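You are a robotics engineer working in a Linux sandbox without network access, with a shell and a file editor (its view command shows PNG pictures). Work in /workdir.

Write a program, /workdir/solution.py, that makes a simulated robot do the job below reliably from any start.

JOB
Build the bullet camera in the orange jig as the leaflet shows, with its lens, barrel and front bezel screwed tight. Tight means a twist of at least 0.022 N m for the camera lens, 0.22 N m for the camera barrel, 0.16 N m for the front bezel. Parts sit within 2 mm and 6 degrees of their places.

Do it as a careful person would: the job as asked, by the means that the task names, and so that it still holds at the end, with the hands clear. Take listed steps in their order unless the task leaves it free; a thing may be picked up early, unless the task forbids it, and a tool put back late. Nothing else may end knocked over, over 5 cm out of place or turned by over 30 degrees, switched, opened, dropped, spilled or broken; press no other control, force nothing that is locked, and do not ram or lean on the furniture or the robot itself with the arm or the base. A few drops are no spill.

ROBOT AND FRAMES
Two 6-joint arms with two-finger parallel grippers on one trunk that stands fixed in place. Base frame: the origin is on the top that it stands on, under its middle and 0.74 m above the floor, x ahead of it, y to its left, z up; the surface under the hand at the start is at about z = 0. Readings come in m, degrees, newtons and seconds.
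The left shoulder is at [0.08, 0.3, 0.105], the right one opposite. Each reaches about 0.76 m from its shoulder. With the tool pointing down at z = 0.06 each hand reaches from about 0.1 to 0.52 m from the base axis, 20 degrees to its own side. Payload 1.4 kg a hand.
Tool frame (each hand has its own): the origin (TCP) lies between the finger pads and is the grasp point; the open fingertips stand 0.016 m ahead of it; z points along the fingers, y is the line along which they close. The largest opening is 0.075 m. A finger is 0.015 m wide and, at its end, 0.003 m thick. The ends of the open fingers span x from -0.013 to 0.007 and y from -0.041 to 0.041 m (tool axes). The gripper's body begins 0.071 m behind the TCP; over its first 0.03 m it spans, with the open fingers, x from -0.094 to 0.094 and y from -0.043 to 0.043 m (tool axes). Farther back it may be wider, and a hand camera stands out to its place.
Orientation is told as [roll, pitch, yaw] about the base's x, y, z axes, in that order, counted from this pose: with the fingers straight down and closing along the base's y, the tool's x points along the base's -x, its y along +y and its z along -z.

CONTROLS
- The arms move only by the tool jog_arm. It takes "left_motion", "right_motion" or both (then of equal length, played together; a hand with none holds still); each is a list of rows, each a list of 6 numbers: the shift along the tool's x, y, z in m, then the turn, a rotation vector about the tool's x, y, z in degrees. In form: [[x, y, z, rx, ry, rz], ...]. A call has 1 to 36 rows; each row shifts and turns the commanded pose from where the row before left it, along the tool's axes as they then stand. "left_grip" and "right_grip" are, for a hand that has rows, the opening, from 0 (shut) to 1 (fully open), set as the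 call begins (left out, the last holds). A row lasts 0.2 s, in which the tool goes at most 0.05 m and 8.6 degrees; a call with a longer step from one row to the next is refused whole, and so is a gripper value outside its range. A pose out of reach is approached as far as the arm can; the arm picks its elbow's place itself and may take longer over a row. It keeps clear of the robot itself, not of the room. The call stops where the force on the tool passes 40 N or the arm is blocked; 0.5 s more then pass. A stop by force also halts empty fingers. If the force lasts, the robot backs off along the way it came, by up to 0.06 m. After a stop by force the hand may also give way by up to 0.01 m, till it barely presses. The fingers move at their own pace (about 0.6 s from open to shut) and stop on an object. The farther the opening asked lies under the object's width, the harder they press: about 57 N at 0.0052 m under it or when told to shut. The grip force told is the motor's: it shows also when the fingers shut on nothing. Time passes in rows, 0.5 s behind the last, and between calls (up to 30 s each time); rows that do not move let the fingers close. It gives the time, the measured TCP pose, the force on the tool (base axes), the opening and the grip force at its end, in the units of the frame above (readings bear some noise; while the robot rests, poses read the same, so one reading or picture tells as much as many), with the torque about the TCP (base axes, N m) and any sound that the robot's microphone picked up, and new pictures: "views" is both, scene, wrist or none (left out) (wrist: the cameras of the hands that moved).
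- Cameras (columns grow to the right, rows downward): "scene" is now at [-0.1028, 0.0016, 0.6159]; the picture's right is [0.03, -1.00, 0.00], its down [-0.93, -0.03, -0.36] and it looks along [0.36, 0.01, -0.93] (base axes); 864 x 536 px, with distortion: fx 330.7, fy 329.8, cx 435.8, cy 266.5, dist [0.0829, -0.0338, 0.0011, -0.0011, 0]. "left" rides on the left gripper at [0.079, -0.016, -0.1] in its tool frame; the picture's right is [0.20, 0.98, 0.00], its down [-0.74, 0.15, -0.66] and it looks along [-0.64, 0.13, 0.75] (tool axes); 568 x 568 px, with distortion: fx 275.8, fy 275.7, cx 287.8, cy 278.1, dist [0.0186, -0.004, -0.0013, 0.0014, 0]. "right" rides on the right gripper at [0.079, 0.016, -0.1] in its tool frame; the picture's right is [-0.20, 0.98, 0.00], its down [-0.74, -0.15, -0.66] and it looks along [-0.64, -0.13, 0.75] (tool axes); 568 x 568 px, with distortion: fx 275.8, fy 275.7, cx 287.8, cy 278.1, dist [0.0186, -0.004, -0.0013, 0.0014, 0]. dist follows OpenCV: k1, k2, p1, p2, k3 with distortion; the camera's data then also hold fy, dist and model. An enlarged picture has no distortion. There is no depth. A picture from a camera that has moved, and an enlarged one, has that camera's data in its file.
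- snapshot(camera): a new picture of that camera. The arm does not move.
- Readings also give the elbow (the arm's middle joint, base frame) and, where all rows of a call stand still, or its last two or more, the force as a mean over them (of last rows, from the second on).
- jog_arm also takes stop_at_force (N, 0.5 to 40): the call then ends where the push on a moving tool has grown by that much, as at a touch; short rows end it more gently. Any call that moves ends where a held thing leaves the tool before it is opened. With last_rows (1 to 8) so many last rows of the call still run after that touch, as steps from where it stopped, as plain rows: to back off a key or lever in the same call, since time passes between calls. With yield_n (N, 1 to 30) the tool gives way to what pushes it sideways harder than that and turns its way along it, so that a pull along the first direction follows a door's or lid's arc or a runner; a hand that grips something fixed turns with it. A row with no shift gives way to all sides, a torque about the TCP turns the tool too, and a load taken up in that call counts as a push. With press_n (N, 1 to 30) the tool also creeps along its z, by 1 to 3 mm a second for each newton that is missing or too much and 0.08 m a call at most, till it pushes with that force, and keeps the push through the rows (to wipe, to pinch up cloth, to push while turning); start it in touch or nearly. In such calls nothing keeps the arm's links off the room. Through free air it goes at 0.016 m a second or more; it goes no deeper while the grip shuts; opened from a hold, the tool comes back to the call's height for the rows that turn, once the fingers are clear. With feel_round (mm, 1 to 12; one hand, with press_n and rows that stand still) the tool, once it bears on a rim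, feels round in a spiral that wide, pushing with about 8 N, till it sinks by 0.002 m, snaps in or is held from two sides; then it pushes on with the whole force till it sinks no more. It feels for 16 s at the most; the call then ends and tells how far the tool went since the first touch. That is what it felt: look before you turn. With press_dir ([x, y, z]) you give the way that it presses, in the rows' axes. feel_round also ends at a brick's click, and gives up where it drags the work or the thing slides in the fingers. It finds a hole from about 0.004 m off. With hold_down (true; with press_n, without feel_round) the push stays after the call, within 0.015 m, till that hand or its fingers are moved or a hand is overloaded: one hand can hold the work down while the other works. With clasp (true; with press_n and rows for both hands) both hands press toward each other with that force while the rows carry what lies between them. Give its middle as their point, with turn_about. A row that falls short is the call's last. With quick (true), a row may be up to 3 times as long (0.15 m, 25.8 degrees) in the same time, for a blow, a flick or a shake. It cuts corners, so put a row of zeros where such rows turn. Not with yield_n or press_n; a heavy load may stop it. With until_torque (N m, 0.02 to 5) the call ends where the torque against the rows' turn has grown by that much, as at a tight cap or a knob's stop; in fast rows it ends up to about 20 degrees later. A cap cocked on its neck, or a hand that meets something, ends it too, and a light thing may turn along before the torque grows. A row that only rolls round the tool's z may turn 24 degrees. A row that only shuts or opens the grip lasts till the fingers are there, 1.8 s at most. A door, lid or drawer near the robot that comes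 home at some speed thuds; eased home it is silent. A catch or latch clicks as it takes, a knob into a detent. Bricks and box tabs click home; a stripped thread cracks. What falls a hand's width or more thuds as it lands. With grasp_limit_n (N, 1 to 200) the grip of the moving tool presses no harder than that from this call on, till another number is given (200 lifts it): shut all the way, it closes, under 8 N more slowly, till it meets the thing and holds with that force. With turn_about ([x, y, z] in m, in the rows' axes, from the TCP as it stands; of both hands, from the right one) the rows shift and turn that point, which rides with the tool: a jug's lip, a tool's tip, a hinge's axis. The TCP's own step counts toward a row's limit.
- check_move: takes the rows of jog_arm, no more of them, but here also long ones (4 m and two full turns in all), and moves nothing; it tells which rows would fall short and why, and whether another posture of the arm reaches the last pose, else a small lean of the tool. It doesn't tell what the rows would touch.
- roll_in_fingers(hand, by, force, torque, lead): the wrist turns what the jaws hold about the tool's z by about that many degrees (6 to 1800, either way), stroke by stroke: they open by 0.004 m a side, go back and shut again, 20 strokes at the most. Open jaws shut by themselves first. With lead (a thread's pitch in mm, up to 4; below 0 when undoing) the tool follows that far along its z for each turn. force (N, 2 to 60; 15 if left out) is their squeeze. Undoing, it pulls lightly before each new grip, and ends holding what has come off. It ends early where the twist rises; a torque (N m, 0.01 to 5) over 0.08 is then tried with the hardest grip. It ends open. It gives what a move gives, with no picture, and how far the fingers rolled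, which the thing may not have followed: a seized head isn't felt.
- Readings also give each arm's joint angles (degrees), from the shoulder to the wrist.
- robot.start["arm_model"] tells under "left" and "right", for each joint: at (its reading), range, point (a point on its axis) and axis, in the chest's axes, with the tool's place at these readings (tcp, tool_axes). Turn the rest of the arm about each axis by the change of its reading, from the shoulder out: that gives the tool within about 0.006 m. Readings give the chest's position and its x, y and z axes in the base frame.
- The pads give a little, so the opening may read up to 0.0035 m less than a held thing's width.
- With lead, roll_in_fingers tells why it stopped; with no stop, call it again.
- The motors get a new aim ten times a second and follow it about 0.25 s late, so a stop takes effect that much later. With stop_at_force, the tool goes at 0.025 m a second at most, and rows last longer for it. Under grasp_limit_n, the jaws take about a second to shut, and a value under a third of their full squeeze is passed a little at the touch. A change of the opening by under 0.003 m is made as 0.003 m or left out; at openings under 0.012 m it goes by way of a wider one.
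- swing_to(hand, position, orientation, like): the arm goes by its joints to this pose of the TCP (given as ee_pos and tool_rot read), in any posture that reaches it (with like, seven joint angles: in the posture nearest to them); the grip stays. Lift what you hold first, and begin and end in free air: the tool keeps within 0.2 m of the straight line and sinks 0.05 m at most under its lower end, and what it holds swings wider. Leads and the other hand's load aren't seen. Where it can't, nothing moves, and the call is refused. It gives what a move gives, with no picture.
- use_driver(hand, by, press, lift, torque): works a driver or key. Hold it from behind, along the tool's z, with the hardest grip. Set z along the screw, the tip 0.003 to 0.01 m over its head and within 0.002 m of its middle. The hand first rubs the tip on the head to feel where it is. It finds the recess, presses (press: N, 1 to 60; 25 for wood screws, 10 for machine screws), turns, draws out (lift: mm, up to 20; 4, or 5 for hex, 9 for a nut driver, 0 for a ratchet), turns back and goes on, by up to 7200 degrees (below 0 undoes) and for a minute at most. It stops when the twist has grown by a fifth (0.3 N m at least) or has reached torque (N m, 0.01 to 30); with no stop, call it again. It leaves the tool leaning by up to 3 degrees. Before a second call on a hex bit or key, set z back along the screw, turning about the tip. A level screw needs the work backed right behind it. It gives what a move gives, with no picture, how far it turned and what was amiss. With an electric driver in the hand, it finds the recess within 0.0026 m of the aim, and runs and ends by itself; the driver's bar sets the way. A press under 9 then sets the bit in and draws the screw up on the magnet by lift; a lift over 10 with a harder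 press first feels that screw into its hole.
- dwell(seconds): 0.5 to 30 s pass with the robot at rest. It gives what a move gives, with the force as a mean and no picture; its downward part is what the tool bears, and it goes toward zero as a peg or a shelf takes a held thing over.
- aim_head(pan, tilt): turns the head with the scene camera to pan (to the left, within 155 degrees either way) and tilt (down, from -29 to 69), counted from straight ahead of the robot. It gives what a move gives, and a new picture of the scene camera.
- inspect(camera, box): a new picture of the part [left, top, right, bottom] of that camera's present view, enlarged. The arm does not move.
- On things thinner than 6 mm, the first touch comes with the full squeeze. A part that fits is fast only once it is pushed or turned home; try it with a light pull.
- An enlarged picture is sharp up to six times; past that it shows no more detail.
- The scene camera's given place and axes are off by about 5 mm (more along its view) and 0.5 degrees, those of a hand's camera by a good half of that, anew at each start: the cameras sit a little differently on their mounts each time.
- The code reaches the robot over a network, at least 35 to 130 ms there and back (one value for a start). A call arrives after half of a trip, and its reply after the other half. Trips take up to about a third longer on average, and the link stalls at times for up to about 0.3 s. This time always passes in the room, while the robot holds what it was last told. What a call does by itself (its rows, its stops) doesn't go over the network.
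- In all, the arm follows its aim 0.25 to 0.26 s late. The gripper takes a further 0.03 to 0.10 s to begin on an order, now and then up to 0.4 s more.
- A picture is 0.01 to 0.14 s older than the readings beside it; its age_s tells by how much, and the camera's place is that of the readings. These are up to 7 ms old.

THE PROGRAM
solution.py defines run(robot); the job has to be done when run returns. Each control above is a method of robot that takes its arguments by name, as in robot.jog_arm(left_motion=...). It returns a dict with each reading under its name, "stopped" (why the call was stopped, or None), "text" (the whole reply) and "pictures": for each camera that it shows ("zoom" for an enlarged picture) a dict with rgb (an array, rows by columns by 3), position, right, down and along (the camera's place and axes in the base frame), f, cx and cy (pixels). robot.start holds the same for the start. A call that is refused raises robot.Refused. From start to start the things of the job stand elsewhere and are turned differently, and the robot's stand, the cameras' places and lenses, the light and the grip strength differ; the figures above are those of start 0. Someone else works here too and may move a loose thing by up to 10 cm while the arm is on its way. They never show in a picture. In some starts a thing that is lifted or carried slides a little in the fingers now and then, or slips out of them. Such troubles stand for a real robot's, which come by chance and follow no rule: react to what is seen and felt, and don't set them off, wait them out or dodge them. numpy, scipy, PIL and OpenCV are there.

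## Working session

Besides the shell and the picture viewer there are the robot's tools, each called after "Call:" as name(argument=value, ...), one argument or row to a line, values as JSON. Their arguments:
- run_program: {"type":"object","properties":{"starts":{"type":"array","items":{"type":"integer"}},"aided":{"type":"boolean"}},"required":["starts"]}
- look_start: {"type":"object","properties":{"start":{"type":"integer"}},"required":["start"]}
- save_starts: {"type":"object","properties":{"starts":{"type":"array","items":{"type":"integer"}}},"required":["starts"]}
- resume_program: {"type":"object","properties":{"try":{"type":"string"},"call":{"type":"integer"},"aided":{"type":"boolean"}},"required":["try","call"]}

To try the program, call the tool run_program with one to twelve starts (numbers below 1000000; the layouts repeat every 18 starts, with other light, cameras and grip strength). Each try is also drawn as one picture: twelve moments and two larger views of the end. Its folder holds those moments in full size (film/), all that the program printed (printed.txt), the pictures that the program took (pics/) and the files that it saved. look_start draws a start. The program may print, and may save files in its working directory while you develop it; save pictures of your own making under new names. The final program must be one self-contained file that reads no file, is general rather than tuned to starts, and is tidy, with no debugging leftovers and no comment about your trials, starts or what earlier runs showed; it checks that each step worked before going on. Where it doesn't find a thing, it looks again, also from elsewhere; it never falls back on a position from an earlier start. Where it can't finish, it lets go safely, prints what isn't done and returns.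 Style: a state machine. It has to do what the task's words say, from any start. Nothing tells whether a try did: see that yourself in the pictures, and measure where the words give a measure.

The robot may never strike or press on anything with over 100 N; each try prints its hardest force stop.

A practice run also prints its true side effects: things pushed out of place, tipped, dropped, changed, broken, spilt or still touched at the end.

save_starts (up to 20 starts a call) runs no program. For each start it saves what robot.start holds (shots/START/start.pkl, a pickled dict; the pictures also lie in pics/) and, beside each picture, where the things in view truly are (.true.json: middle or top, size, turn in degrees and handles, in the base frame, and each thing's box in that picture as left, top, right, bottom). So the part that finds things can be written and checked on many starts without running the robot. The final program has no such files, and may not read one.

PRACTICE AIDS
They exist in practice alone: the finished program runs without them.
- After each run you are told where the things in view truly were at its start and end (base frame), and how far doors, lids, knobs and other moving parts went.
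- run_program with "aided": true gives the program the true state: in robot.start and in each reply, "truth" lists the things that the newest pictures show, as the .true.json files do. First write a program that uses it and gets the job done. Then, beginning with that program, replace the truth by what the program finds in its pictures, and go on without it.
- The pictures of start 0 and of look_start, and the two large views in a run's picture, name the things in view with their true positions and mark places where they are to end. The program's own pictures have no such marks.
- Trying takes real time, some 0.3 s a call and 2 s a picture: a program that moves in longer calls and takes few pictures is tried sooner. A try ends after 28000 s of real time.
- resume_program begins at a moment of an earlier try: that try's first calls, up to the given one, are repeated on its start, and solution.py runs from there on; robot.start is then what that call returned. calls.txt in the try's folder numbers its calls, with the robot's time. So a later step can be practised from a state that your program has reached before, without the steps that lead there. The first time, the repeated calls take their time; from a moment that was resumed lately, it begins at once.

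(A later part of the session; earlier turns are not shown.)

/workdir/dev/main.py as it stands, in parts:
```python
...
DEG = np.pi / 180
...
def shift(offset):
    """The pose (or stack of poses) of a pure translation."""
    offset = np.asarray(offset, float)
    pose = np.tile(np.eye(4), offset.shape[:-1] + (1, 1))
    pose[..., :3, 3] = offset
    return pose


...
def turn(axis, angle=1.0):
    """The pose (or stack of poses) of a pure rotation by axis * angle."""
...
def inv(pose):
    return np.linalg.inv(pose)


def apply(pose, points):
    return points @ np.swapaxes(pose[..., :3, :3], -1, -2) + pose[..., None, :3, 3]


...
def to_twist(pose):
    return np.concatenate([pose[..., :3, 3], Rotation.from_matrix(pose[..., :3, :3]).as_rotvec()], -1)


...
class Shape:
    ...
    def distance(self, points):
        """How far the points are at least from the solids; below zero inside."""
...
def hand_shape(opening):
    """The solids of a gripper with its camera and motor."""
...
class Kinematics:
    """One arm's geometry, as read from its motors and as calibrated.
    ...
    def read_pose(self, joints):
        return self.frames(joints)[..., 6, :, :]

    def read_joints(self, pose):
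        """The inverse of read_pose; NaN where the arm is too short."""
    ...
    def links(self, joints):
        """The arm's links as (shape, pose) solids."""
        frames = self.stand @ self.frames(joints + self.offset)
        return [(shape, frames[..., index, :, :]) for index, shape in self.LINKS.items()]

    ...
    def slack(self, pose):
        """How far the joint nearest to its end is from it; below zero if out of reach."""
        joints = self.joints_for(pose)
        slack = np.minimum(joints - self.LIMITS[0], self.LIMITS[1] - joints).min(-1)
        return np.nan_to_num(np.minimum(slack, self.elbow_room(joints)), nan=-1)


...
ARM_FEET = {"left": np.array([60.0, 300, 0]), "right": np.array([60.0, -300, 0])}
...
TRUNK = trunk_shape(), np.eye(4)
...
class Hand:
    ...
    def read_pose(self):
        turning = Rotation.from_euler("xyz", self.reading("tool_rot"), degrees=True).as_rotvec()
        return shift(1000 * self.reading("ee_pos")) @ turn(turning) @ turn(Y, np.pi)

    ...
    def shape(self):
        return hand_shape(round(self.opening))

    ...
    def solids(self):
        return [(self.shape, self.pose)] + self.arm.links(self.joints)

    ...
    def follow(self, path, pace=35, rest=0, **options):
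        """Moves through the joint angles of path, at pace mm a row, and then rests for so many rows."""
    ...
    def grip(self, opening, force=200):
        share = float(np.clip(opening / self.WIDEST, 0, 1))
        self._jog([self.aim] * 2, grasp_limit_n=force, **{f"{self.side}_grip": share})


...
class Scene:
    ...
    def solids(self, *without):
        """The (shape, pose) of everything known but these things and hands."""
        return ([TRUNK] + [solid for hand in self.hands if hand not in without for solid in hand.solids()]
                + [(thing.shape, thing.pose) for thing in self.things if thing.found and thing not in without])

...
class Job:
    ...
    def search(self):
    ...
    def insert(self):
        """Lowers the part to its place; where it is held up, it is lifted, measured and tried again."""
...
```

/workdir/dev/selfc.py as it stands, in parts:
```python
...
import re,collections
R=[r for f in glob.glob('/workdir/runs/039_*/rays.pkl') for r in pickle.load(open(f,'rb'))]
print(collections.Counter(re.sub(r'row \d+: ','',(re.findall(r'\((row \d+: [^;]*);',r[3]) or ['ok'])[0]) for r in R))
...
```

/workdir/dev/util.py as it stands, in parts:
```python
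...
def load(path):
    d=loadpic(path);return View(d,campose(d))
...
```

```bash
cd /workdir; cat src/d_vision.py src/e_search.py src/f_belief.py; cat dev/hooks.py dev/off.py; cat rep.py lg.sh sm.sh v.sh
```

```text
# ---------------------------------------------------------------- pictures

@dataclass
class Fit:
    """A shape laid onto a picture: its pose in the camera's axes and how well that is known."""
    pose: np.ndarray
    information: np.ndarray
    score: float
    share_seen: float


class View:
    """An enlarged picture, in which shapes are found by their edges and colours."""
    # Hue and half its range in degrees, least and most saturation.
    HUES = {"blue": (220, 25, 0.3, 1), "green": (130, 40, 0.2, 1), "red": (0, 14, 0.3, 1),
            "orange": (17, 12, 0.4, 1), "brass": (42, 15, 0.55, 1), "wood": (32, 14, 0.25, 0.7)}

    def __init__(self, picture, pose):
        self.focal, self.centre = picture["f"], np.array([picture["cx"], picture["cy"]])
        self.image = cv2.GaussianBlur(picture["rgb"].astype(np.float32), (0, 0), 1.0)
        self.muted = 0.6 * self.image + 0.4 * self.image.mean(2, keepdims=True)
        self.size = np.array(self.image.shape[1::-1])
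        self.pose = pose
        self.random = np.random.default_rng(0)
        self._maps = {}

    def project(self, points):
        return points[..., :2] / np.maximum(points[..., 2:], 1) * self.focal + self.centre

    def shows(self, pixels, margin=3):
        return ((pixels > margin) & (pixels < self.size - 1 - margin)).all(-1)

    def maps(self, step):
        """Edge directions and colours of the picture shrunk by step."""
        if step not in self._maps:
            image = cv2.resize(self.image, None, fx=1 / step, fy=1 / step, interpolation=cv2.INTER_AREA)
            dx, dy = (cv2.Sobel(np.log(image + 25), -1, *order) / 8 for order in ((1, 0), (0, 1)))
            xx, xy, yy = (cv2.GaussianBlur(term.sum(2), (0, 0), 0.6) for term in (dx * dx, dx * dy, dy * dy))
            power = xx + yy + 0.03 ** 2
            hue, saturation, value = cv2.split(cv2.cvtColor(image, cv2.COLOR_RGB2HSV))
            bright = np.percentile(value, 90)
            maps = {"straight": (xx - yy) / power, "slanted": 2 * xy / power,
                    "dark": (value < 0.6 * bright) & (value * saturation < 0.15 * bright),
                    "pale": (value > 0.42 * bright) & (saturation < 0.42)}
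            for name, (middle, width, least, most) in self.HUES.items():
                maps[name] = ((abs((hue - middle + 180) % 360 - 180) < width) & (value > 0.15 * bright)
                              & (saturation > least) & (saturation <= most))
            self._maps[step] = {name: layer.astype(np.float32) for name, layer in maps.items()}
        return self._maps[step]

    def outline(self, shape, pose):
        """The shape's edge points that face the camera, with their pixels, normals and weights."""
        points, stretches = shape.outline(inv(pose)[:3, 3])
        pixels = self.project(apply(pose, points))
        along = self.project(apply(pose, points + 0.1 * stretches)) - pixels
        return points, pixels, unit(along)[:, ::-1] * [1, -1], norm(along) / norm(along).sum()

    def clear(self, points, others):
        """Which points (camera axes) are in the picture and not behind one of the (shape, pose) others."""
        return self.shows(self.project(points)) & in_sight(apply(self.pose, points), self.pose[:3, 3], others)

    def colour_share(self, shape, pose, others=()):
        """The share of the shape's surface that has the colour it should have."""
        matches = [[1.0]]
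        for colour, points in shape.paints:
            points = apply(pose, points[~shape.hides(points, inv(pose)[:3, 3])])
            column, row = (self.project(points[self.clear(points, others)]) / 2).astype(int).T
            matches.append(self.maps(2)[colour][row, column])
        return np.concatenate(matches).mean()

    def colour_area(self, colour, place, reach):
        """How many square mm of this colour lie within reach of a place (camera axes)."""
        scale = self.focal / place[2] / 2
        left, top, right, bottom = np.maximum(0, np.add.outer([-reach * scale, reach * scale],
                                                              self.project(place) / 2).ravel()).astype(int)
        return self.maps(2)[colour][top:bottom, left:right].sum() / scale ** 2

    def _correlate(self, name, step, pixels, weights, reach):
        """The weighted sum of a map over the pixels, for all shifts up to reach."""
        cells = np.rint((pixels + 0.5) / step - 0.5).astype(int)
        corner = cells.min(0)
        stamp = np.zeros(np.ptp(cells, axis=0)[::-1] + 1, np.float32)
        np.add.at(stamp, tuple((cells - corner).T[::-1]), weights)
        window = cv2.warpAffine(self.maps(step)[name], np.c_[np.eye(2), reach - corner],
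                                tuple(np.add(stamp.shape[::-1], 2 * reach)), flags=cv2.INTER_NEAREST)
        return cv2.matchTemplate(window, stamp, cv2.TM_CCORR)

    def slide(self, shape, pose, reach, coloured=False, count=1):
        """Slides the shape across the line of sight by up to reach; gives the best (score, pose) pairs."""
        middle = apply(pose, shape.middle)[0]
        scale = self.focal / middle[2]
        step = max(1, round(scale * np.clip(min(shape.radius / 22, reach / 4), 0.4, 2.5)))
        cells = int(reach * scale / step) + 1
        _, pixels, normals, lengths = self.outline(shape, pose)
        across, down = normals.T
        score = (self._correlate("straight", step, pixels, (across ** 2 - down ** 2) * lengths, cells)
                 + self._correlate("slanted", step, pixels, 2 * across * down * lengths, cells))
        for colour, points in shape.paints if coloured else ():
            points = points[~shape.hides(points, inv(pose)[:3, 3])]
            if len(points):
                share = self._correlate(colour, step, self.project(apply(pose, points)), 1 / len(points), cells)
                score *= 0.5 + 0.5 * share
        peaks = np.argwhere(score >= cv2.dilate(score, np.ones((5, 5))))
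        results = []
        for row, column in peaks[np.argsort(-score[tuple(peaks.T)])[:count]]:
            moved = middle + np.array([column - cells, row - cells, 0]) * step / scale
            results.append((score[row, column], shift(moved - middle) @ pose))
        return results

    def _edges_across(self, pixels, normals, reach, finest):
        """For each pixel and each step of up to reach along its normal: the nearest edge and its strength."""
        steps = np.arange(-reach - 2, reach + 3)
        profiles = []
        for aside in (-2, 0, 2):
            spots = (pixels + aside * normals[:, ::-1] * [1, -1])[:, None] + steps[:, None] * normals[:, None]
            profiles.append(cv2.remap(self.muted, spots.astype(np.float32), None, cv2.INTER_LINEAR,
                                      borderMode=cv2.BORDER_REPLICATE))
        profile, steps = np.mean(profiles, 0), steps[2:-2]
        slope = norm(profile[:, 2:] - profile[:, :-2]) / 2
        before, here, after = slope[:, :-2], slope[:, 1:-1], slope[:, 2:]
        peak = (here > before) & (here >= after) & (here > norm(profiles[2] - profiles[0])[:, 2:-2] / 2)
        contrast = peak * here / (profile[:, 2:-2].mean(2) + 25)
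        offset = steps + np.clip((before - after) / np.minimum(2 * (before + after - 2 * here), -1e-9), -0.5, 0.5)
        strongest = np.argsort(-contrast, axis=1)[:, :6]
        offset, contrast = (np.take_along_axis(table, strongest, 1) for table in (offset, contrast))
        strength = np.interp(contrast, [0.006, 0.016, 0.06], [0, 0.7, 1])
        choice = (strength[:, None] / (finest + abs(offset[:, None] - steps[:, None]))).argmax(2)
        return np.take_along_axis(offset, choice, 1), np.take_along_axis(strength, choice, 1)

    def match(self, shape, pose, covariance, others=()):
        """Draws the shape's edges onto those of the picture.

        An edge easily catches its neighbour, so a swarm of poses round the given one settles, and the best wins.
        """
        start, prior = pose, inv(covariance)
        scale = self.focal / apply(pose, shape.middle)[0, 2]
        finest = max(1.5, shape.roughness * scale)
        widest = max(2 * finest, scale * np.clip(shape.radius / 15, 1, 5))
        for width, swarm in (widest, 150), (widest / 2, 50), (finest, 1):
            points, pixels, normals, lengths = self.outline(shape, pose)
            seen = self.clear(apply(pose, points), others)
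            if seen.sum() < 12:
                return Fit(start, prior, 0, 0)
            points, normals, placed = points[seen], normals[seen], apply(pose, points[seen])
            reach, rows = int(3 * width), np.arange(len(points))
            edges, strengths = self._edges_across(pixels[seen], normals, reach, finest)
            pull = np.c_[normals, -(normals * placed[:, :2]).sum(1) / placed[:, 2]]
            pull = pull * self.focal / placed[:, 2:] @ pose[:3, :3]
            jacobian = np.c_[pull, np.cross(points, pull)]
            products = (jacobian[:, :, None] * jacobian[:, None]).reshape(-1, 36)
            scatter = np.linalg.cholesky(inv(prior + 6 * products.mean(0).reshape(6, 6) / width ** 2))
            twists = np.linspace(0, 1.2, swarm)[:, None] * self.random.normal(size=(swarm, 6)) @ scatter.T
            back = to_twist(inv(pose) @ start)
            for tolerance in [*np.geomspace(max(width, finest), finest, 5), finest, finest]:
                moved = twists @ jacobian.T
                cells = np.clip(np.rint(moved).astype(int) + reach, 0, 2 * reach)
                target, strength = edges[rows, cells], strengths[rows, cells]
                weight = strength / (1 + (2 * (target - moved) / tolerance) ** 2) ** 2 * (3 / finest) ** 2
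                information = (weight @ products).reshape(-1, 6, 6)
                twists = np.linalg.solve(information + prior,
                                         (weight * target @ jacobian + prior @ back)[..., None])[..., 0]
            # Creases within the silhouette often don't show, so they count less.
            crease = np.all([shape.hides(apply(inv(pose), 2 * (placed + side * np.c_[normals, 0 * rows])),
                                         inv(pose)[:3, 3]) for side in (-0.4, 0.4)], axis=0)
            scores = np.average(strength * np.exp(-((target - twists @ jacobian.T) / finest) ** 2), 1,
                                lengths[seen] * np.where(crease, 0.5, 1))
            best = (scores - 0.01 * ((twists - back) @ prior * (twists - back)).sum(1)).argmax()
            pose = pose @ from_twist(twists[best])
        return Fit(pose, information[best], scores[best], lengths[seen].sum())


# ---------------------------------------------------------------- searching

WORK_AREA = np.array([[-40, -580], [680, 520]])
ARM_FEET = {"left": np.array([60.0, 300, 0]), "right": np.array([60.0, -300, 0])}


def trunk_shape():
    shape = Shape().tube(58, 0, 15, rims=(0, 0)).box((35, 42), 0, 250, (-5, 0), (0, 0))
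    for foot in ARM_FEET.values():
        shape.tube(50, 0, 65, at=foot[:2], rims=(0, 0))
    return shape


TRUNK = trunk_shape(), np.eye(4)
TABLE = Shape().box((2000, 2000), -200, 0), np.eye(4)


def spread(across, up, tilt, yaw):
    """A covariance from standard deviations in mm and degrees."""
    return np.diag(np.square([across, across, up, tilt * DEG, tilt * DEG, yaw * DEG]))


def table_grid(pitch):
    xs, ys = np.meshgrid(*(np.arange(low, high, pitch) for low, high in WORK_AREA.T))
    return np.c_[xs.ravel(), ys.ravel(), np.zeros(xs.size)]


def attitudes(kind, toppled):
    """The ways in which a thing may rest, about its middle: upright, or else leaning and lying."""
    if toppled:
        leans = (14, 28, 90, 103) if kind.may_lie else (14, 28)
        turns = [turn(Z, way * DEG) @ turn(X, lean * DEG)
                 for lean in leans for way in range(0, 360, 15 if lean > 45 else 45)]
    elif kind is LEAFLET:
        turns = turn(Z, np.arange(-120, -60, 1.5) * DEG)
    else:
        step = np.clip(7 / kind.shape.radius, 3 * DEG, 10 * DEG)
        turns = turn(Z, np.arange(0, 2 * np.pi / kind.symmetry, step) if kind.symmetry else [0])
    return np.array(turns) @ shift(-kind.shape.middle)


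def rest_along_sight(view, shape, pose, solids):
    """Moves a pose along the line of sight until the shape rests on the table or on the solids."""
    ray = apply(pose, shape.middle)[0] - view.pose[:3, 3]
    skin = apply(pose, shape.skin)
    core = apply(pose, shape.skin + 2.5 * unit(shape.middle - shape.skin)) + Z
    above = skin.mean(0) + (shape.radius + 15) * Z
    for step in (np.arange(25) - skin[:, 2].min())[:, None] * ray / ray[2]:
        if in_sight(core + step, above + step, solids).all():
            return shift(step) @ pose
    return None


def propose(views, kind, solids, thorough):
    """Yields (view, place) for the spots that look most like a thing of this kind."""
    shape, hits, places = kind.shape, [], []
    reach = np.clip(shape.radius, 60, 90)
    spots = table_grid(1.9 * reach) + Z * shape.middle[2]
    ways = attitudes(kind, False)[::7 if kind.grip else 2]
    if thorough and kind.grip:
        ways = np.concatenate([ways, attitudes(kind, True)[::5]])
    for view in views:
        for spot, seen in zip(spots, apply(inv(view.pose), spots)):
            if seen[2] < 100 or not view.shows(view.project(seen), -reach * view.focal / seen[2]):
                continue
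            if thorough or all(view.colour_area(colour, seen, reach + 20) > 0.1 * shape.radius ** 2
                               for colour, _ in shape.paints):
                hits += [(score, view, view.pose @ pose) for way in inv(view.pose) @ shift(spot) @ ways
                         for score, pose in view.slide(shape, way, reach, True, 4)]
    for _, view, pose in sorted(hits, key=lambda hit: -hit[0]):
        ray = apply(pose, shape.middle)[0] - view.pose[:3, 3]
        place = view.pose[:3, 3] + ray * (shape.middle[2] - view.pose[2, 3]) / ray[2]
        outside = (np.clip(place[:2], *WORK_AREA) != place[:2]).any()
        if outside or any(norm(place - other) < 0.7 * shape.radius + 4 for other in places):
            continue
        if view.shows(view.project(apply(inv(view.pose) @ pose, shape.skin))).mean() > (0.8 if kind.grip else 0.5):
            places.append(place)
            pose = rest_along_sight(view, shape, pose, solids)
            if pose is not None and view.clear(apply(inv(view.pose) @ pose, shape.skin), solids).mean() > 0.4:
                yield view, apply(pose, shape.middle)[0]


def identify(view, kind, place, solids):
    """The likeliest (score, pose) of a thing of this kind whose middle is near place."""
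    shape = kind.shape
    loose = spread(5, 5, 8 if kind.grip else 0.5, 10)
    best = 0, None
    for toppled in (False, True) if kind.grip else (False,):
        starts = [view.slide(shape, inv(view.pose) @ shift(place) @ way, 6 + shape.radius / 6, True)[0]
                  for way in attitudes(kind, toppled)]
        for _, pose in sorted(starts, key=lambda start: -start[0])[:3]:
            if toppled and kind.symmetry:
                pose = view.match(shape, pose, loose, solids).pose
                pose = max((view.slide(shape, pose @ shift(shape.middle) @ way, 2)[0]
                            for way in attitudes(kind, False)), key=lambda start: start[0])[1]
            fit = view.match(shape, pose, loose, solids)
            score = fit.score * (0.5 + 0.5 * view.colour_share(shape, fit.pose, solids))
            score *= min(1, 0.1 + 1.3 * fit.share_seen) * (0.93 if toppled else 1)
            if score > best[0]:
                best = score, view.pose @ fit.pose
        if best[0] > 0.7:
            break
    return best


# ---------------------------------------------------------------- estimation

@dataclass
class Guess:
    """A pose, and the twist in its own axes by which it follows each of the filter's unknowns."""
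    pose: np.ndarray
    slopes: np.ndarray

    def __matmul__(self, other):
        return Guess(self.pose @ other.pose, adjoint(inv(other.pose)) @ self.slopes + other.slopes)

    def inverse(self):
        return Guess(inv(self.pose), -adjoint(self.pose) @ self.slopes)


class Belief:
    """One Kalman filter over the cameras' mounts, the arms' errors and the things' poses."""
    SIZE = 6 * 28

    def __init__(self):
        self.unknowns = []
        self.covariance = np.zeros((self.SIZE, self.SIZE))

    def certain(self, pose):
        return Guess(pose, np.zeros((6, self.SIZE)))

    def doubt(self, guess):
        return guess.slopes @ self.covariance @ guess.slopes.T

    def surprise(self, guess, measured, noise):
        """By how many standard deviations a measured pose misses the guess."""
        miss = to_twist(inv(guess.pose) @ measured)
        return np.sqrt(miss @ np.linalg.solve(self.doubt(guess) + noise, miss))

    def observe(self, predict, measured, noise):
        """Takes in a measured pose; predict() gives the guess of it."""
        before = [unknown.value.copy() for unknown in self.unknowns]
        change = np.zeros(self.SIZE)
        for _ in range(3):
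            guess = predict()
            gain = self.covariance @ guess.slopes.T @ inv(self.doubt(guess) + noise)
            change = gain @ (to_twist(inv(guess.pose) @ measured) + guess.slopes @ change)
            for unknown, value in zip(self.unknowns, before):
                step = change[unknown.span]
                unknown.value[:] = value + step if value.ndim == 1 else value @ from_twist(step)
        keep = np.eye(self.SIZE) - gain @ guess.slopes
        self.covariance = keep @ self.covariance @ keep.T + gain @ noise @ gain.T


class Unknown:
    """Six of the filter's unknowns: a pose or a vector, which the filter changes in place."""

    def __init__(self, belief, value, covariance):
        self.belief, self.value = belief, value
        self.span = slice(6 * len(belief.unknowns), 6 * len(belief.unknowns) + 6)
        self.slopes = np.eye(belief.SIZE)[self.span]
        belief.unknowns.append(self)
        self.loosen(covariance)

    def guess(self):
        return Guess(self.value.copy(), self.slopes)

    def loosen(self, covariance):
        self.belief.covariance[self.span, self.span] += covariance

    def become(self, guess, covariance):
        """Takes the value of a guess, with its doubt and some more."""
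        mapping = np.eye(self.belief.SIZE)
        mapping[self.span] = guess.slopes
        self.belief.covariance = mapping @ self.belief.covariance @ mapping.T
        self.value[:] = guess.pose
        self.loosen(covariance)


class Thing:
    """A fixture or a part. Its unknown is its pose on its carrier: a hand, another thing or the table (None)."""

    def __init__(self, belief, kind):
        self.kind, self.shape = kind, kind.shape
        self.unknown = Unknown(belief, np.eye(4), 0)
        self.carrier = None
        self.found = self.tight = False
        self.mistaken_at = []

    def guess(self):
        return self.carrier.guess() @ self.unknown.guess() if self.carrier else self.unknown.guess()

    @property
    def pose(self):
        return self.guess().pose

    @property
    def middle(self):
        return apply(self.pose, self.shape.middle)[0]

    @property
    def top(self):
        return apply(self.pose, self.shape.skin)[:, 2].max()

    def loosen(self, covariance):
        """Allows for its having moved about its middle."""
        about_middle = adjoint(shift(self.shape.middle))
        self.unknown.loosen(about_middle @ covariance @ about_middle.T)

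    def lose(self):
        self.pass_to(None, 0)
        self.found = False

    def put(self, pose, covariance):
        self.carrier, self.found = None, True
        self.unknown.become(self.unknown.belief.certain(pose), covariance)

    def pass_to(self, carrier, covariance):
        self.unknown.become(carrier.guess().inverse() @ self.guess() if carrier else self.guess(), covariance)
        self.carrier = carrier

"""dev only: logging by wrapping the program's methods"""
from util import *
import builtins,traceback
cv2.setNumThreads(1)
G=type('G',(),dict(n=0,pic=0,f=None,scene=None,truth={},t0=time.time(),last=None,save=True))
def L(*a):
    if G.f is None: G.f=open('log.txt','w');os.makedirs('fit',exist_ok=True)
    print('[%d]'%G.n,*a,file=G.f,flush=True)
def P(T): return '%s t%.1f y%.1f'%(T[:3,3].round(1),tilt_of(T)/DEG,yaw_of(T)/DEG)
def wrapm(cls,name):
    def deco(f):
        old=getattr(cls,name);setattr(cls,name,lambda *a,**k:f(old,*a,**k))
    return deco
@wrapm(Link,'__call__')
def _(old,s,control,**k):
    r=old(s,control,**k);G.n+=1
    if control=='jog_arm':
        h='left' if 'left_motion' in k else 'right'
        ex=[l for l in r['text'].split('\n') if l and not l.startswith(('left_','right_','chest','head','t:')) and 'allow' not in l]
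        L(' jog',h[0],len(k[h+'_motion']),{a:(round(b,2) if isinstance(b,float) else b) for a,b in k.items() if 'motion' not in a} or '','F',r[h+'_ft_force'],r[h+'_wrist_torque'],'w%.1f'%(r[h+'_width']*1e3),r[h+'_grip_force'],'t',r['t'],r['stopped'] or '',ex or '')
    if control=='check_move' and 'every row' not in r['text']: L(' CHECK',r['text'][:260])
    if 'truth' in r and control!='check_move':
        G.truth={}
        for t in r['truth']: G.truth.setdefault(t['name'],[]).append(t)
    return r
def TR(name): return ' | '.join('%s t%s y%s'%((np.array(t['centre'])*1e3).round(0),t['tilt'],t['yaw']) for t in G.truth.get(name,[]))
@wrapm(Scene,'_measure')
def _(old,s,view,shape,predict,others,*a):
    fit,noise=old(s,view,shape,predict,others,*a);g=predict();G.last=(fit,s.belief.surprise(g,fit.pose,noise),(apply(fit.pose,shape.middle)-apply(g.pose,shape.middle))[0],others)
    return fit,noise
def save(view,shape,pose,name,others=()):
    G.pic+=1
    if G.save:
        with open('fits.pkl','ab') as f: pickle.dump((G.pic,name,view.focal,view.centre,pose,view.pose,(lambda P:P[~view.clear(apply(pose,P),others)])(view.outline(shape,pose)[0])),f)
        im=draw(view,[(shape,pose)],1,True,others);cv2.imwrite('fit/%03d_%s.jpg'%(G.pic,name.replace(' ','_')),im)
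    return '#%d'%G.pic
@wrapm(Scene,'sight')
def _(old,s,camera,view,thing,*a,**k):
    G.last=None;r=old(s,camera,view,thing,*a,**k)
    if G.last:
        f,sur,d,o=G.last;L('  see',camera.name[0],thing.kind.name,'ok' if r else 'NO','s%.2f v%.2f m%.1f'%(f.score,f.share_seen,sur),d.round(1),P(thing.pose),save(view,thing.shape,f.pose,thing.kind.name,o))
    return r
@wrapm(Scene,'look_at_fingers')
def _(old,s,hand):
    r=old(s,hand);f,sur,d,o=G.last;L('  fingers',hand.side,r,'s%.2f m%.1f'%(f.score,sur),d.round(1));return r
@wrapm(main,'identify')
def _(old,view,kind,place,solids):
    r=old(view,kind,place,solids);L('  id',kind.name,place.round(0),'%.2f'%r[0],(P(r[1])+' '+save(view,kind.shape,inv(view.pose)@r[1],'id_'+kind.name,solids)) if r[0] else '');return r
def say(*a):
    L('SAY',*a)
    if not a[0].endswith(('in place.','is tight.')): builtins.print(a[0][:110])
main.print=say
def checkpoint(job,name,**extra):
    link=job.scene.link;r=link.robot;link.robot=None;link.readings.pop('pictures',None)
    pickle.dump((job,extra,G.n),open(name+'.pkl','wb'));link.robot=r;L('CHECKPOINT',name)
def restore(path,robot):
    job,extra,G.n=pickle.load(open(path,'rb'));job.scene.link.robot=robot;job.scene.link.readings.update(robot.start)
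    K={k.name:k for k in Scene.KINDS}
    for t in job.scene.things: t.kind=K[t.kind.name];t.shape=t.kind.shape
    return job,extra
@wrapm(Hand,'settle')
def _(old,s,pose,*a,**k):
    G.target=pose;G.errs=[polar(s,pose)]
    try: return old(s,pose,*a,**k)
    finally: L(' settled',*G.errs);G.target=None
G.target=None
def polar(h,pose): return (turn(Z,-h.joints[0])[:3,:3]@h.error(pose)).round(1)
@wrapm(Hand,'_jog')
def _(old,s,*a,**k):
    r=old(s,*a,**k)
    if G.target is not None: G.errs+=[polar(s,G.target),'%.2f'%(s.lag[0]/DEG)]
    return r
@wrapm(Planner,'move')
def _(old,s,part,goal,*a,**k):
    t=time.time();m=old(s,part,goal,*a,**k);start=part.pose
    L('plan',part.kind.name,'%.1f %.1fs'%(m.cost,time.time()-t),m.hand and(m.hand.side,'lean %.0f'%(180-tilt_of(m.grasp)/DEG),*[str((m.hand.joints_for(T@m.grasp)/DEG).round()) for T in(start,m.goal)]));return m
def snap(j,cam,pts,name,m=6):
    pts=np.atleast_2d(pts);v=cam.look(np.vstack([pts+m*w for w in(X,-X,Y,-Y)]));G.pic+=1
    cv2.imwrite('fit/%03d_%s.jpg'%(G.pic,name),(255*(np.clip(v.image[...,::-1],0,255)/255)**.7).astype(np.uint8));L('snap',name,'#%d'%G.pic)
def guarded(f):
    def run(robot):
        try: f(robot)
        except Exception as e: L('EXC',repr(e),[(f.name,f.lineno) for f in traceback.extract_tb(e.__traceback__) if f.name not in('_','<lambda>')]);builtins.print('EXC',repr(e))
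    return run
@wrapm(Planner,'routes')
def _(old,s,hand,goal,solids,*a,**k):
    t=time.time()
    for p in old(s,hand,goal,solids,*a,**k):
        t=time.time()-t;r=s.clearance(hand,p,solids)
        if t>1.5 or r.min()<min(r[0],r[-1],18)-1: L(' route',hand.side,'%.1fs'%t,r[0].round(),r.min().round(),r[-1].round())
        yield p;t=time.time()

STATES='begin calibrate choose search approach grasp lift set_aside carry insert let_go check seated reach_for_thread run_down tighten recover finish'.split()
def _st(name):
    old=getattr(Job,name)
    def f(s):
        if name in('choose','carry','insert','reach_for_thread','recover','grasp','check'):
            os.makedirs('ck',exist_ok=True);link=s.scene.link;r=link.robot;link.robot=None;link.readings.pop('pictures',None)
            pickle.dump((s,name,G.n),open('ck/%d.pkl'%G.n,'wb'));link.robot=r
        p=s.part;extra=''
        if name in('seated',): extra=P(inv(s.goal(s.step.seat))@p.pose)
        L('==',name,len(s.fitted),p and p.kind.name,s.hand.side[0],'%.0fs'%(time.time()-G.t0),extra,TR(p.kind.name) if p and G.truth else '')
        return old(s)
    setattr(Job,name,f)
for n in STATES:
    if hasattr(Job,n): _st(n)
@wrapm(Job,'lower')
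def _(old,s,tool,*a,**k):
    G.low=[];G.lowtool=tool;r=old(s,tool,*a,**k);L(' lower %.1f'%r,'errs',np.round(G.low,1));G.low=None;return r
G.low=None
@wrapm(Hand,'glide')
def _(old,s,*p,**k):
    r=old(s,*p,**k)
    if G.low is not None: G.low.append(s.error(p[-1])[2])
    return r
def go(robot,ck=None):
    if not ck: j=Job(robot)
    else:
        j,name=restore(glob.glob('/workdir/runs/%s*/ck/%s.pkl'%ck)[0],robot)
        for t in j.scene.things: t.unknown.belief=j.scene.belief
        Job.begin=getattr(Job,name)
    for c in [j.scene.head.camera]+[h.camera for h in j.scene.hands]: c.lens={k:v for k,v in c.lens.items() if k!='rgb'}
    j.run()
from util import *
def ck(path):
    job,extra,n=pickle.load(open(glob.glob('/workdir/runs/'+path+'.pkl')[0],'rb'))
    K={k.name:k for k in Scene.KINDS}
    for t in job.scene.things: t.kind=K[t.kind.name];t.shape=t.kind.shape
    return job
import glob
def rep(a,b,cnt=1):
    fs=[f for f in glob.glob('/workdir/src/*.py') if a in open(f).read()]
    assert len(fs)==1,('files',fs,a[:70])
    s=open(fs[0]).read();assert cnt==0 or s.count(a)==cnt,('count',s.count(a),a[:70])
    open(fs[0],'w').write(s.replace(a,b))
def cut(a,z,b):
    """replace from the start of a up to (not including) z"""
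    fs=[f for f in glob.glob('/workdir/src/*.py') if a in open(f).read()]
    assert len(fs)==1,('files',fs,a[:70])
    s=open(fs[0]).read();assert s.count(a)==1,('count',a[:70]);i=s.index(a);j=len(s) if z is None else s.index(z,i+len(a))
    open(fs[0],'w').write(s[:i]+b+s[j:])
#!/bin/bash
# lg.sh [run] [width]: log of the last (or given) run; plain jogs are left out unless ALL=1
d=$(ls -d /workdir/runs/$1* | tail -1); cat $d/log.txt | sed "s/'grasp_limit_n'/lim/; s/'left_grip'/g/; s/'right_grip'/g/; s/  */ /g; s/\[ /[/g; s/ \]/]/g; s/\['stop.*//" | awk -v all=$ALL '/^\[[0-9]*\] jog [lr] [0-9]* F/ && !/stop|reach/ && !all {p=$0; next} /^\[[0-9]*\] z / && p {sub(/.* F /,"F ",p); sub(/ t .*/,"",p); $0=$0" "p} {print; p=""}' | cut -c1-${2:-200}
#!/bin/bash
# sm.sh run: anomalies in each log
for d in $(ls -dv /workdir/runs/$1*); do echo "## $(basename $d) $(grep '==' $d/log.txt | tail -1 | cut -c1-50)"; grep "Setback\|CHECK\|set aside\|EXC\|Not done\|stopped in.*\(left the\|force\|block\)\|reach,\|sound\|thud" $d/log.txt | sed "s/  */ /g; s/F \[.*\] w/w/; s/\['stop.*//" | cut -c1-${2:-150} | head -${3:-12}; done
#!/bin/bash
# v.sh run width n1 n2 ... : montage of fit pictures
d=$(ls -d /workdir/runs/$1* | tail -1); w=$2; shift; shift; rm -f /tmp/m.png; fs=""
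for n in "$@"; do fs="$fs $(ls $d/fit/$(printf %03d $n)_*)"; done
python3 /workdir/mont.py $((1800/w < $# ? 1800/w : $#)) $w $fs
```

```bash
cd /workdir; ls dev; sed -n 1,60p dev/util.py | cut -c1-200; for s in 18 25 20 4; do grep -h "CHECK\|plan " runs/040_start$s/log.txt | tail -4 | cut -c1-300; done
```

```text
__pycache__
ba1.pkl
ba1.py
ba2.py
ba3.py
ba4.py
csurvey.py
dims.py
ex.py
fingerfit.py
hooks.py
lash.py
lib0.py
main.py
off.py
refit.py
selfc.py
selfc2.py
selfc3.py
selfc4.py
selfc5.py
tsearch.py
util.py
vis0.py
import sys,json,glob,pickle,os,time; sys.path.insert(0,'/workdir/dev')
from main import *
import main
np.set_printoptions(precision=2,suppress=True,linewidth=200)
def loadpic(path):
    d=json.load(open(path[:-4]+'.json'));d['rgb']=cv2.imread(path)[...,::-1].copy();return d
def campose(d):
    T=shift(np.array(d['position'])*1e3);T[:3,:3]=Rotation.from_matrix(np.array([d['right'],d['down'],d['along']]).T).as_matrix();return T
def load(path):
    d=loadpic(path);return View(d,campose(d))
def draw(v,items,scale=1,crop=False,others=()):
    im=cv2.resize((255*(np.clip(v.image[...,::-1],0,255)/255)**.7).astype(np.uint8),None,fx=scale,fy=scale,interpolation=cv2.INTER_CUBIC)
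    for M,T in items:
        P,uv,n,_=v.outline(M,T)
        if not len(P): continue
        ok=v.clear(apply(T,P),others);w=max(1.5,.2*v.focal/T[2,3]);d,st=[a[:,4] for a in v._edges_across(uv,n,4,w)]
        for p,g,o in zip(uv,(abs(d)<w*.8)&(st>.2),ok): cv2.circle(im,tuple(int(x) for x in np.clip((p+.5)*scale-.5,-1e4,1e4)*16),16,(255,128,0) if not o else(0,255,0) if g else(0,0,255),-1,cv2.LINE_AA
    if crop:
        c=(uv.min(0)+uv.max(0))/2*scale;s=min(1500,int((uv.max(0)-uv.min(0)).max()*scale*1.3)+10);im=cv2.getRectSubPix(im,(s,s),tuple(c))
    return im
def montage(ims,cols,w,out='/tmp/m.png',labels=None):
    ims=[cv2.resize(i,(w,int(i.shape[0]*w/i.shape[1])),interpolation=cv2.INTER_AREA if w<i.shape[1] else cv2.INTER_CUBIC) for i in ims];h=max(i.shape[0] for i in ims)
    ims=[cv2.copyMakeBorder(i,0,h-i.shape[0],0,0,cv2.BORDER_CONSTANT) for i in ims]
    for i,l in zip(ims,labels or []): cv2.putText(i,l,(3,14),0,0.45,(0,0,0),3);cv2.putText(i,l,(3,14),0,0.45,(0,255,255),1)
    while len(ims)%cols: ims.append(np.zeros_like(ims[0]))
    cv2.imwrite(out,np.vstack([np.hstack(ims[i:i+cols]) for i in range(0,len(ims),cols)]))
U=np.array([1,1,1,DEG,DEG,DEG])
def fits_of(run):
    d=sorted(glob.glob('/workdir/runs/%s*'%run))[-1];J=[(f,json.load(open(f))) for f in sorted(glob.glob(d+'/pics/*zoom.json'))];f=open(d+'/fits.pkl','rb');R={}
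    while 1:
        try: n,name,fo,ce,pose,cam,hid=pickle.load(f)
        except EOFError: return R
        c=sorted((norm(np.array(j['position'])*1e3-cam[:3,3]),p) for p,j in J if abs(j['f']-fo)<.01 and abs(j['cx']-ce[0])<.01 and abs(j['cy']-ce[1])<.01)
        if c: R[n]=(c[0][1][:-5]+'.png',pose,name,cam)
[340]  CHECK right hand would fall short: row 12, 16, 17, 19, 20, 21, 22, 23 (row 12: the arm would meet the other arm; short by 0.002 m and 4.0 degrees; no clear posture reaches the last pose from here)
[342] plan sensor board 28.3 16.0s ('right', 'lean 7', '[90. 49. 57. 60. 12. 10.]', '[ 51.  -5. 118.  57.  -5. -21.]')
[343]  CHECK right hand would fall short: row 16, 17, 18, 19, 20, 21, 22, 23 (row 16: the arm would meet the other arm; short by 0.003 m and 2.0 degrees; no clear posture reaches the last pose from here)
[344]  CHECK right hand would fall short: row 11, 12, 13, 14, 15, 16, 17, 18, 20, 21, 22, 23 (row 11: the arm would meet the other arm; short by 0.003 m and 3.0 degrees; no clear posture reaches the last pose from here)
[413]  CHECK right hand would fall short: row 7, 8, 9, 10, 11, 12, 13, 14, 15, 16, 17, 18, 19, 20, 21, 22, 23 (row 7: the arm would meet the other arm; short by 0.004 m and 1.0 degrees; no clear posture reaches the last pose from here; it does with the tool turned by [5.0,
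[414]  CHECK right hand would fall short: row 7, 9, 11, 14, 16, 18, 20, 22, 23, 24 (row 7: the arm would meet the other arm; short by 0.004 m and 3.0 degrees; no clear posture reaches the last pose from here; it does with the tool turned by [5.0, 13.0, 5.0] degrees about t
[415]  CHECK right hand would fall short: row 18, 20, 21, 23, 24 (row 18: the arm would meet the other arm; short by 0.003 m and 2.0 degrees; no clear posture reaches the last pose from here; it does with the tool turned by [5.0, 13.0, 5.0] degrees about the base axes)
[417] plan sensor board 32.8 10.7s ('right', 'lean 50', '[ 82.  32. 100.  -6.  -2.  -1.]', '[ 61. -11. 136.   2.  -9.  -8.]')
[408] plan camera lens 41.5 0.9s ('left', 'lean 130', '[-83.  44.  71.  24.  -9. -17.]', '[-63.   9. 124.  21.  34.  36.]')
[409]  CHECK left hand would fall short: row 23 (row 23: the arm would meet the other arm; short by 0.007 m and 0.0 degrees; another posture of the arm reaches the last pose)
[410]  CHECK left hand would fall short: row 21, 22, 23 (row 21: the arm would meet the other arm; short by 0.018 m and 2.0 degrees; another posture of the arm reaches the last pose)
[411]  CHECK left hand would fall short: row 20, 21, 22, 23, 24 (row 20: the arm would meet the other arm; short by 0.025 m and 2.0 degrees; another posture of the arm reaches the last pose)
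[430] plan brass spacer 48.6 4.3s ('left', 'lean 50', '[-79.  51.  66.  13.  20.  15.]', '[-53.  11. 117.   7.  27.  24.]')
[431]  CHECK left hand would fall short: row 22, 23, 24 (row 22: the arm would meet the other arm; short by 0.024 m and 3.0 degrees; no clear posture reaches the last pose from here)
[432]  CHECK left hand would fall short: row 21, 22, 23, 24 (row 21: the arm would meet the other arm; short by 0.011 m and 1.0 degrees; no clear posture reaches the last pose from here)
[433]  CHECK left hand would fall short: row 20, 21, 22, 23, 24 (row 20: the arm would meet the other arm; short by 0.015 m and 2.0 degrees; no clear posture reaches the last pose from here)
```

View /workdir/start0/pics/000_scene.png

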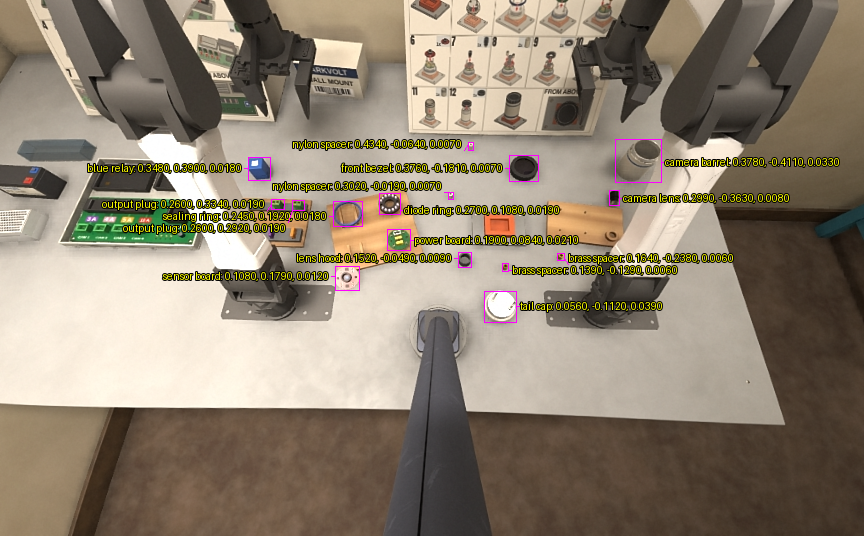

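```bash
cd /workdir; cat > solution.py <<'EOF'
import sys; sys.path.insert(0,'/workdir/dev')
from hooks import *
def biggap(shape,poses,solids):
    r=np.full(len(poses),999.)
    for o,p in solids:
        rel=inv(p)@poses
        r=np.min([r,o.distance(apply(rel,shape.skin)).min(1),shape.distance(apply(inv(rel),o.skin)).min(1)],axis=0)
    return r
@guarded
def run(robot):
    j=Job(robot);s=j.scene;Lh,Rh=s.hands;rng=np.random.default_rng(1);out=[]
    Rh.follow(np.array([Rh.joints,np.array([55,15,80,70,0,0])*DEG]));Rh.grip(30)
    for park in [75,-10,105,82,0,0],[75,20,72,80,0,0],[110,30,60,80,0,0]:
        Lh.follow(np.array([Lh.joints,np.array(park)*DEG]),rest=2)
        n=0
        while n<110:
            az=rng.uniform(-100,10)*DEG;way=np.array([np.cos(az),np.sin(az),0])
            R=turn(Z,rng.uniform(-180,180)*DEG)@turn(Y,np.pi+rng.uniform(-60,60)*DEG)
            z=rng.choice([15,15,60,120])
            poses=shift(Lh.arm.foot+z*Z+np.arange(260,20,-4)[:,None]*way)@R
            g=biggap(Rh.shape,poses,Lh.solids()+[TRUNK])
            k=(g<65).argmax();poses=poses[k:k+24]
            if len(poses)<20 or Rh.arm.slack(poses).min()<4*DEG: continue
            q=Rh.arm.read_joints(poses)
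            pre=Rh.arm.read_joints(shift(40*way)@poses[0])
            if not np.isfinite(pre).all(): continue
            path=np.vstack([np.linspace(Rh.aimed_joints,pre,9),q])
            P=Rh.arm.read_pose(path)
            rows=to_twist(inv(P[:-1])@P[1:])/np.repeat([1000,DEG],3)
            t=robot.check_move(right_motion=rows.tolist())['text']
            out.append((Lh.joints,path,t));n+=1
    pickle.dump(out,open('rays.pkl','wb'))
EOF
```

```text
(no output)
```

Call:
run_program(
  starts=[0],
  aided=true,
)

```text
start 0: the program ran to its end; ended at 180 s after 335 calls; force stops 0; side effects: none; picture: runs/041_start0/film.png
truly, at the start (base frame, m): tail cap middle [0.056, -0.112, 0.039], turned -115.0 degrees; sealing ring middle [0.245, 0.192, 0.018], turned -73.0 degrees; power board middle [0.19, 0.084, 0.021], turned -73.0 degrees; sensor board middle [0.108, 0.179, 0.012], turned -83.0 degrees; diode ring middle [0.27, 0.108, 0.019], turned -73.0 degrees; lens hood middle [0.152, -0.049, 0.009], turned 90.0 degrees; brass spacer middle [0.139, -0.129, 0.006], turned 50.0 degrees; nylon spacer middle [0.434, -0.064, 0.007], turned 65.0 degrees; brass spacer middle [0.164, -0.238, 0.006], turned 5.0 degrees; nylon spacer middle [0.302, -0.019, 0.007], turned 174.0 degrees; camera lens middle [0.299, -0.363, 0.008], turned -97.0 degrees; camera barrel middle [0.378, -0.411, 0.033], turned 67.0 degrees; front bezel middle [0.376, -0.181, 0.007], turned 25.0 degrees; blue relay middle [0.348, 0.39, 0.018], turned -82.0 degrees; output plug middle [0.26, 0.292, 0.019], turned -90.0 degrees; output plug middle [0.26, 0.334, 0.019], turned -90.0 degrees
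truly, at the end (base frame, m): tail cap middle [0.056, -0.112, 0.039], turned -115.0 degrees; sealing ring middle [0.245, 0.192, 0.018], turned -73.0 degrees; power board middle [0.19, 0.084, 0.021], turned -73.0 degrees; sensor board middle [0.108, 0.179, 0.012], turned -83.0 degrees; diode ring middle [0.27, 0.108, 0.019], turned -73.0 degrees; lens hood middle [0.152, -0.049, 0.009], turned 90.0 degrees; brass spacer middle [0.139, -0.129, 0.006], turned 50.0 degrees; nylon spacer middle [0.434, -0.064, 0.007], turned 65.0 degrees; brass spacer middle [0.164, -0.238, 0.006], turned 5.0 degrees; nylon spacer middle [0.302, -0.019, 0.007], turned 174.0 degrees; camera lens middle [0.299, -0.363, 0.008], turned -97.0 degrees; camera barrel middle [0.378, -0.411, 0.033], turned 67.0 degrees; front bezel middle [0.376, -0.181, 0.007], turned 25.0 degrees; ribbed parts board middle [0.217, 0.138, 0.008], turned -73.0 degrees; leaflet middle [0.566, -0.132, 0.133], turned -90.0 degrees; peg board middle [0.24, -0.295, 0.008], turned -97.0 degrees
```

```bash
cd /workdir; cat > dev/inter.py <<'EOF'
from util import *
def biggap(shape,poses,solids):
    r=np.full(len(poses),999.)
    for o,p in solids:
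        rel=inv(p)@poses
        r=np.min([r,o.distance(apply(rel,shape.skin)).min(1),shape.distance(apply(inv(rel),o.skin)).min(1)],axis=0)
    return r
D=pickle.load(open('/workdir/runs/041_start0/rays.pkl','rb'))
La,Ra=Kinematics(ARM_FEET['left']),Kinematics(ARM_FEET['right'])
B=[];from collections import Counter;C=Counter()
for i,(lj,path,t) in enumerate(D):
    m=re.search(r'fall short: row (\d+).*?\(row \d+: ([^;)]*)',t)
    C[m and m[2]]+=1
    if not m or 'other arm' not in m[2]: continue
    k=int(m[1])
    if k<=9: print('early',i,k);continue
    T=Ra.read_pose((path[k]+path[k-1])/2)
    B.append((lj,T,(path[k]+path[k-1])/2))
if __name__=='__main__':
  print(C)
  sh=hand_shape(30)
  R=[]
  for lj,T,q in B:
    sol=La.links(lj)+[TRUNK]
    g=[biggap(sh,T[None],[s])[0] for s in sol]
    o,p=sol[int(np.argmin(g))];P=apply(inv(p)@T,sh.skin);i=o.distance(P).argmin()
    R.append((round(lj[0]/DEG),round(lj[1]/DEG),min(g),np.argmin(g),*sh.skin[i],*(P[i]-(La.foot if np.argmin(g)==3 else 0))))
  R=np.array(R)
  for k in np.unique(R[:,1]):
    r=R[R[:,1]==k];print(k,len(r),np.percentile(r[:,2],[0,10,50,90,100]))
  print(R[np.argsort(-R[:,2])][::6].round())
EOF
cd dev; python3 inter.py
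```

```text
Counter({"the arm would meet the robot's body": 165, None: 148, 'the arm would meet the other arm': 17})
-10.0 8 [-19.86 -18.24  -8.78  15.58  41.54]
20.0 6 [-8.52 -6.64 -1.66  1.6   2.25]
30.0 3 [-5.7  -4.53  0.17  5.58  6.94]
[[ 75. -10.  42.   0. -95. -46. -92. -78. -18.  58.]
 [ 75.  20.  -0.   0. -39.  27. -24. -33. -50. -12.]
 [ 75.  20.  -9.   0. -95.  46. -92. -26. -41.  82.]]
```

```bash
cd /workdir/dev; sed -i "s/if not m or 'other arm' not in m\[2\]: continue/if not m: continue/" inter.py; python3 inter.py; python3 - <<'EOF'
import pickle
D=pickle.load(open('/workdir/runs/041_start0/rays.pkl','rb'))
for d in D[:8]: print(d[2][:250])
EOF
```

```text
early 2 7
early 4 9
early 8 5
early 15 7
early 17 9
early 18 8
early 21 7
early 22 5
early 26 7
early 45 6
early 50 8
early 55 6
early 61 9
early 63 7
early 75 6
early 78 6
early 79 8
early 80 8
early 89 7
early 94 9
early 96 7
early 97 7
early 99 9
early 100 6
early 103 8
early 104 6
early 107 6
early 108 8
early 111 7
early 112 8
early 115 6
early 118 5
early 120 6
early 123 7
early 124 7
early 125 6
early 126 7
early 128 5
early 129 7
early 130 6
early 131 6
early 134 5
early 135 7
early 136 6
early 137 8
early 140 8
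early 142 6
early 146 6
early 147 7
early 154 9
early 158 5
early 162 7
early 165 7
early 168 8
early 171 6
early 179 6
early 182 6
early 184 6
early 185 8
early 196 8
early 197 6
early 200 7
early 203 6
early 204 5
early 206 8
early 216 6
early 217 7
early 218 9
early 220 6
early 226 6
early 227 7
early 229 8
early 231 6
early 233 7
early 234 7
early 235 7
early 242 8
early 247 5
early 253 8
early 257 6
early 258 8
early 259 8
early 260 8
early 263 6
early 264 7
early 265 7
early 268 7
early 270 8
early 271 7
early 275 5
early 278 7
early 281 6
early 284 6
early 286 8
early 290 8
early 297 8
early 299 8
early 304 5
early 306 8
early 312 5
early 319 7
early 322 6
early 323 9
early 324 8
Counter({"the arm would meet the robot's body": 165, None: 148, 'the arm would meet the other arm': 17})
-10.0 27 [-34.64 -16.34   4.46  43.24  53.44]
20.0 29 [-26.78  -5.51  19.1   36.87  60.04]
30.0 22 [-5.7   7.02 33.38 42.17 53.38]
[[  75.   20.   60.    0.    7.   46.  -92.  -95. -110.  -54.]
 [ 110.   30.   45.    3.   -6.   15.   16.   34.  -92.   10.]
 [ 110.   30.   39.    0.    7.   46.  -92.  -65.  -89.  -60.]
 [ 110.   30.   36.    3.   -6.  -18.   16.   40.  -86.   57.]
 [  75.   20.   31.    3.  -95.  -46.  -71.   28.  -78.   80.]
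 [  75.   20.   28.    0.    7.   46.  -71.  -56.  -73.  -63.]
 [ 110.   30.   19.    0.  -70.   36.  -54.  -55.  -66.  -53.]
 [ 110.   30.   15.    3.  -49.   32.  -36.   51.  -40.   73.]
 [  75.   20.    8.    0.  -95.  -46.  -92.  -40.  -46.  -47.]
 [  75.  -10.    3.    0.  -95.   46.  -71.  -39.  -53.   36.]
 [  75.  -10.   -2.    0.  -44.   46.  -71.  -33.  -48.   -8.]
 [  75.  -10.   -5.    3.   -6.   18.   16.   35.  -28.   55.]
 [  75.  -10.  -16.    0.  -95.   46.  -71.  -20.  -30.   78.]]
every row is in reach
every row is in reach
right hand would fall short: row 7, 8, 9, 10, 11, 12, 13, 14, 15, 16, 17, 18, 19, 20, 21, 22, 23 (row 7: the arm would meet the robot's body; short by 0.009 m and 5.0 degrees; another posture of the arm reaches the last pose)
every row is in reach
right hand would fall short: row 9, 10, 11, 12, 13, 14, 15, 16, 17, 18, 19, 20, 21, 22, 23, 24, 25, 26, 27, 28, 29, 30, 31, 32 (row 9: the arm would meet the robot's body; short by 0.038 m and 0.0 degrees; another posture of the arm reaches the last 
every row is in reach
every row is in reach
every row is in reach
```

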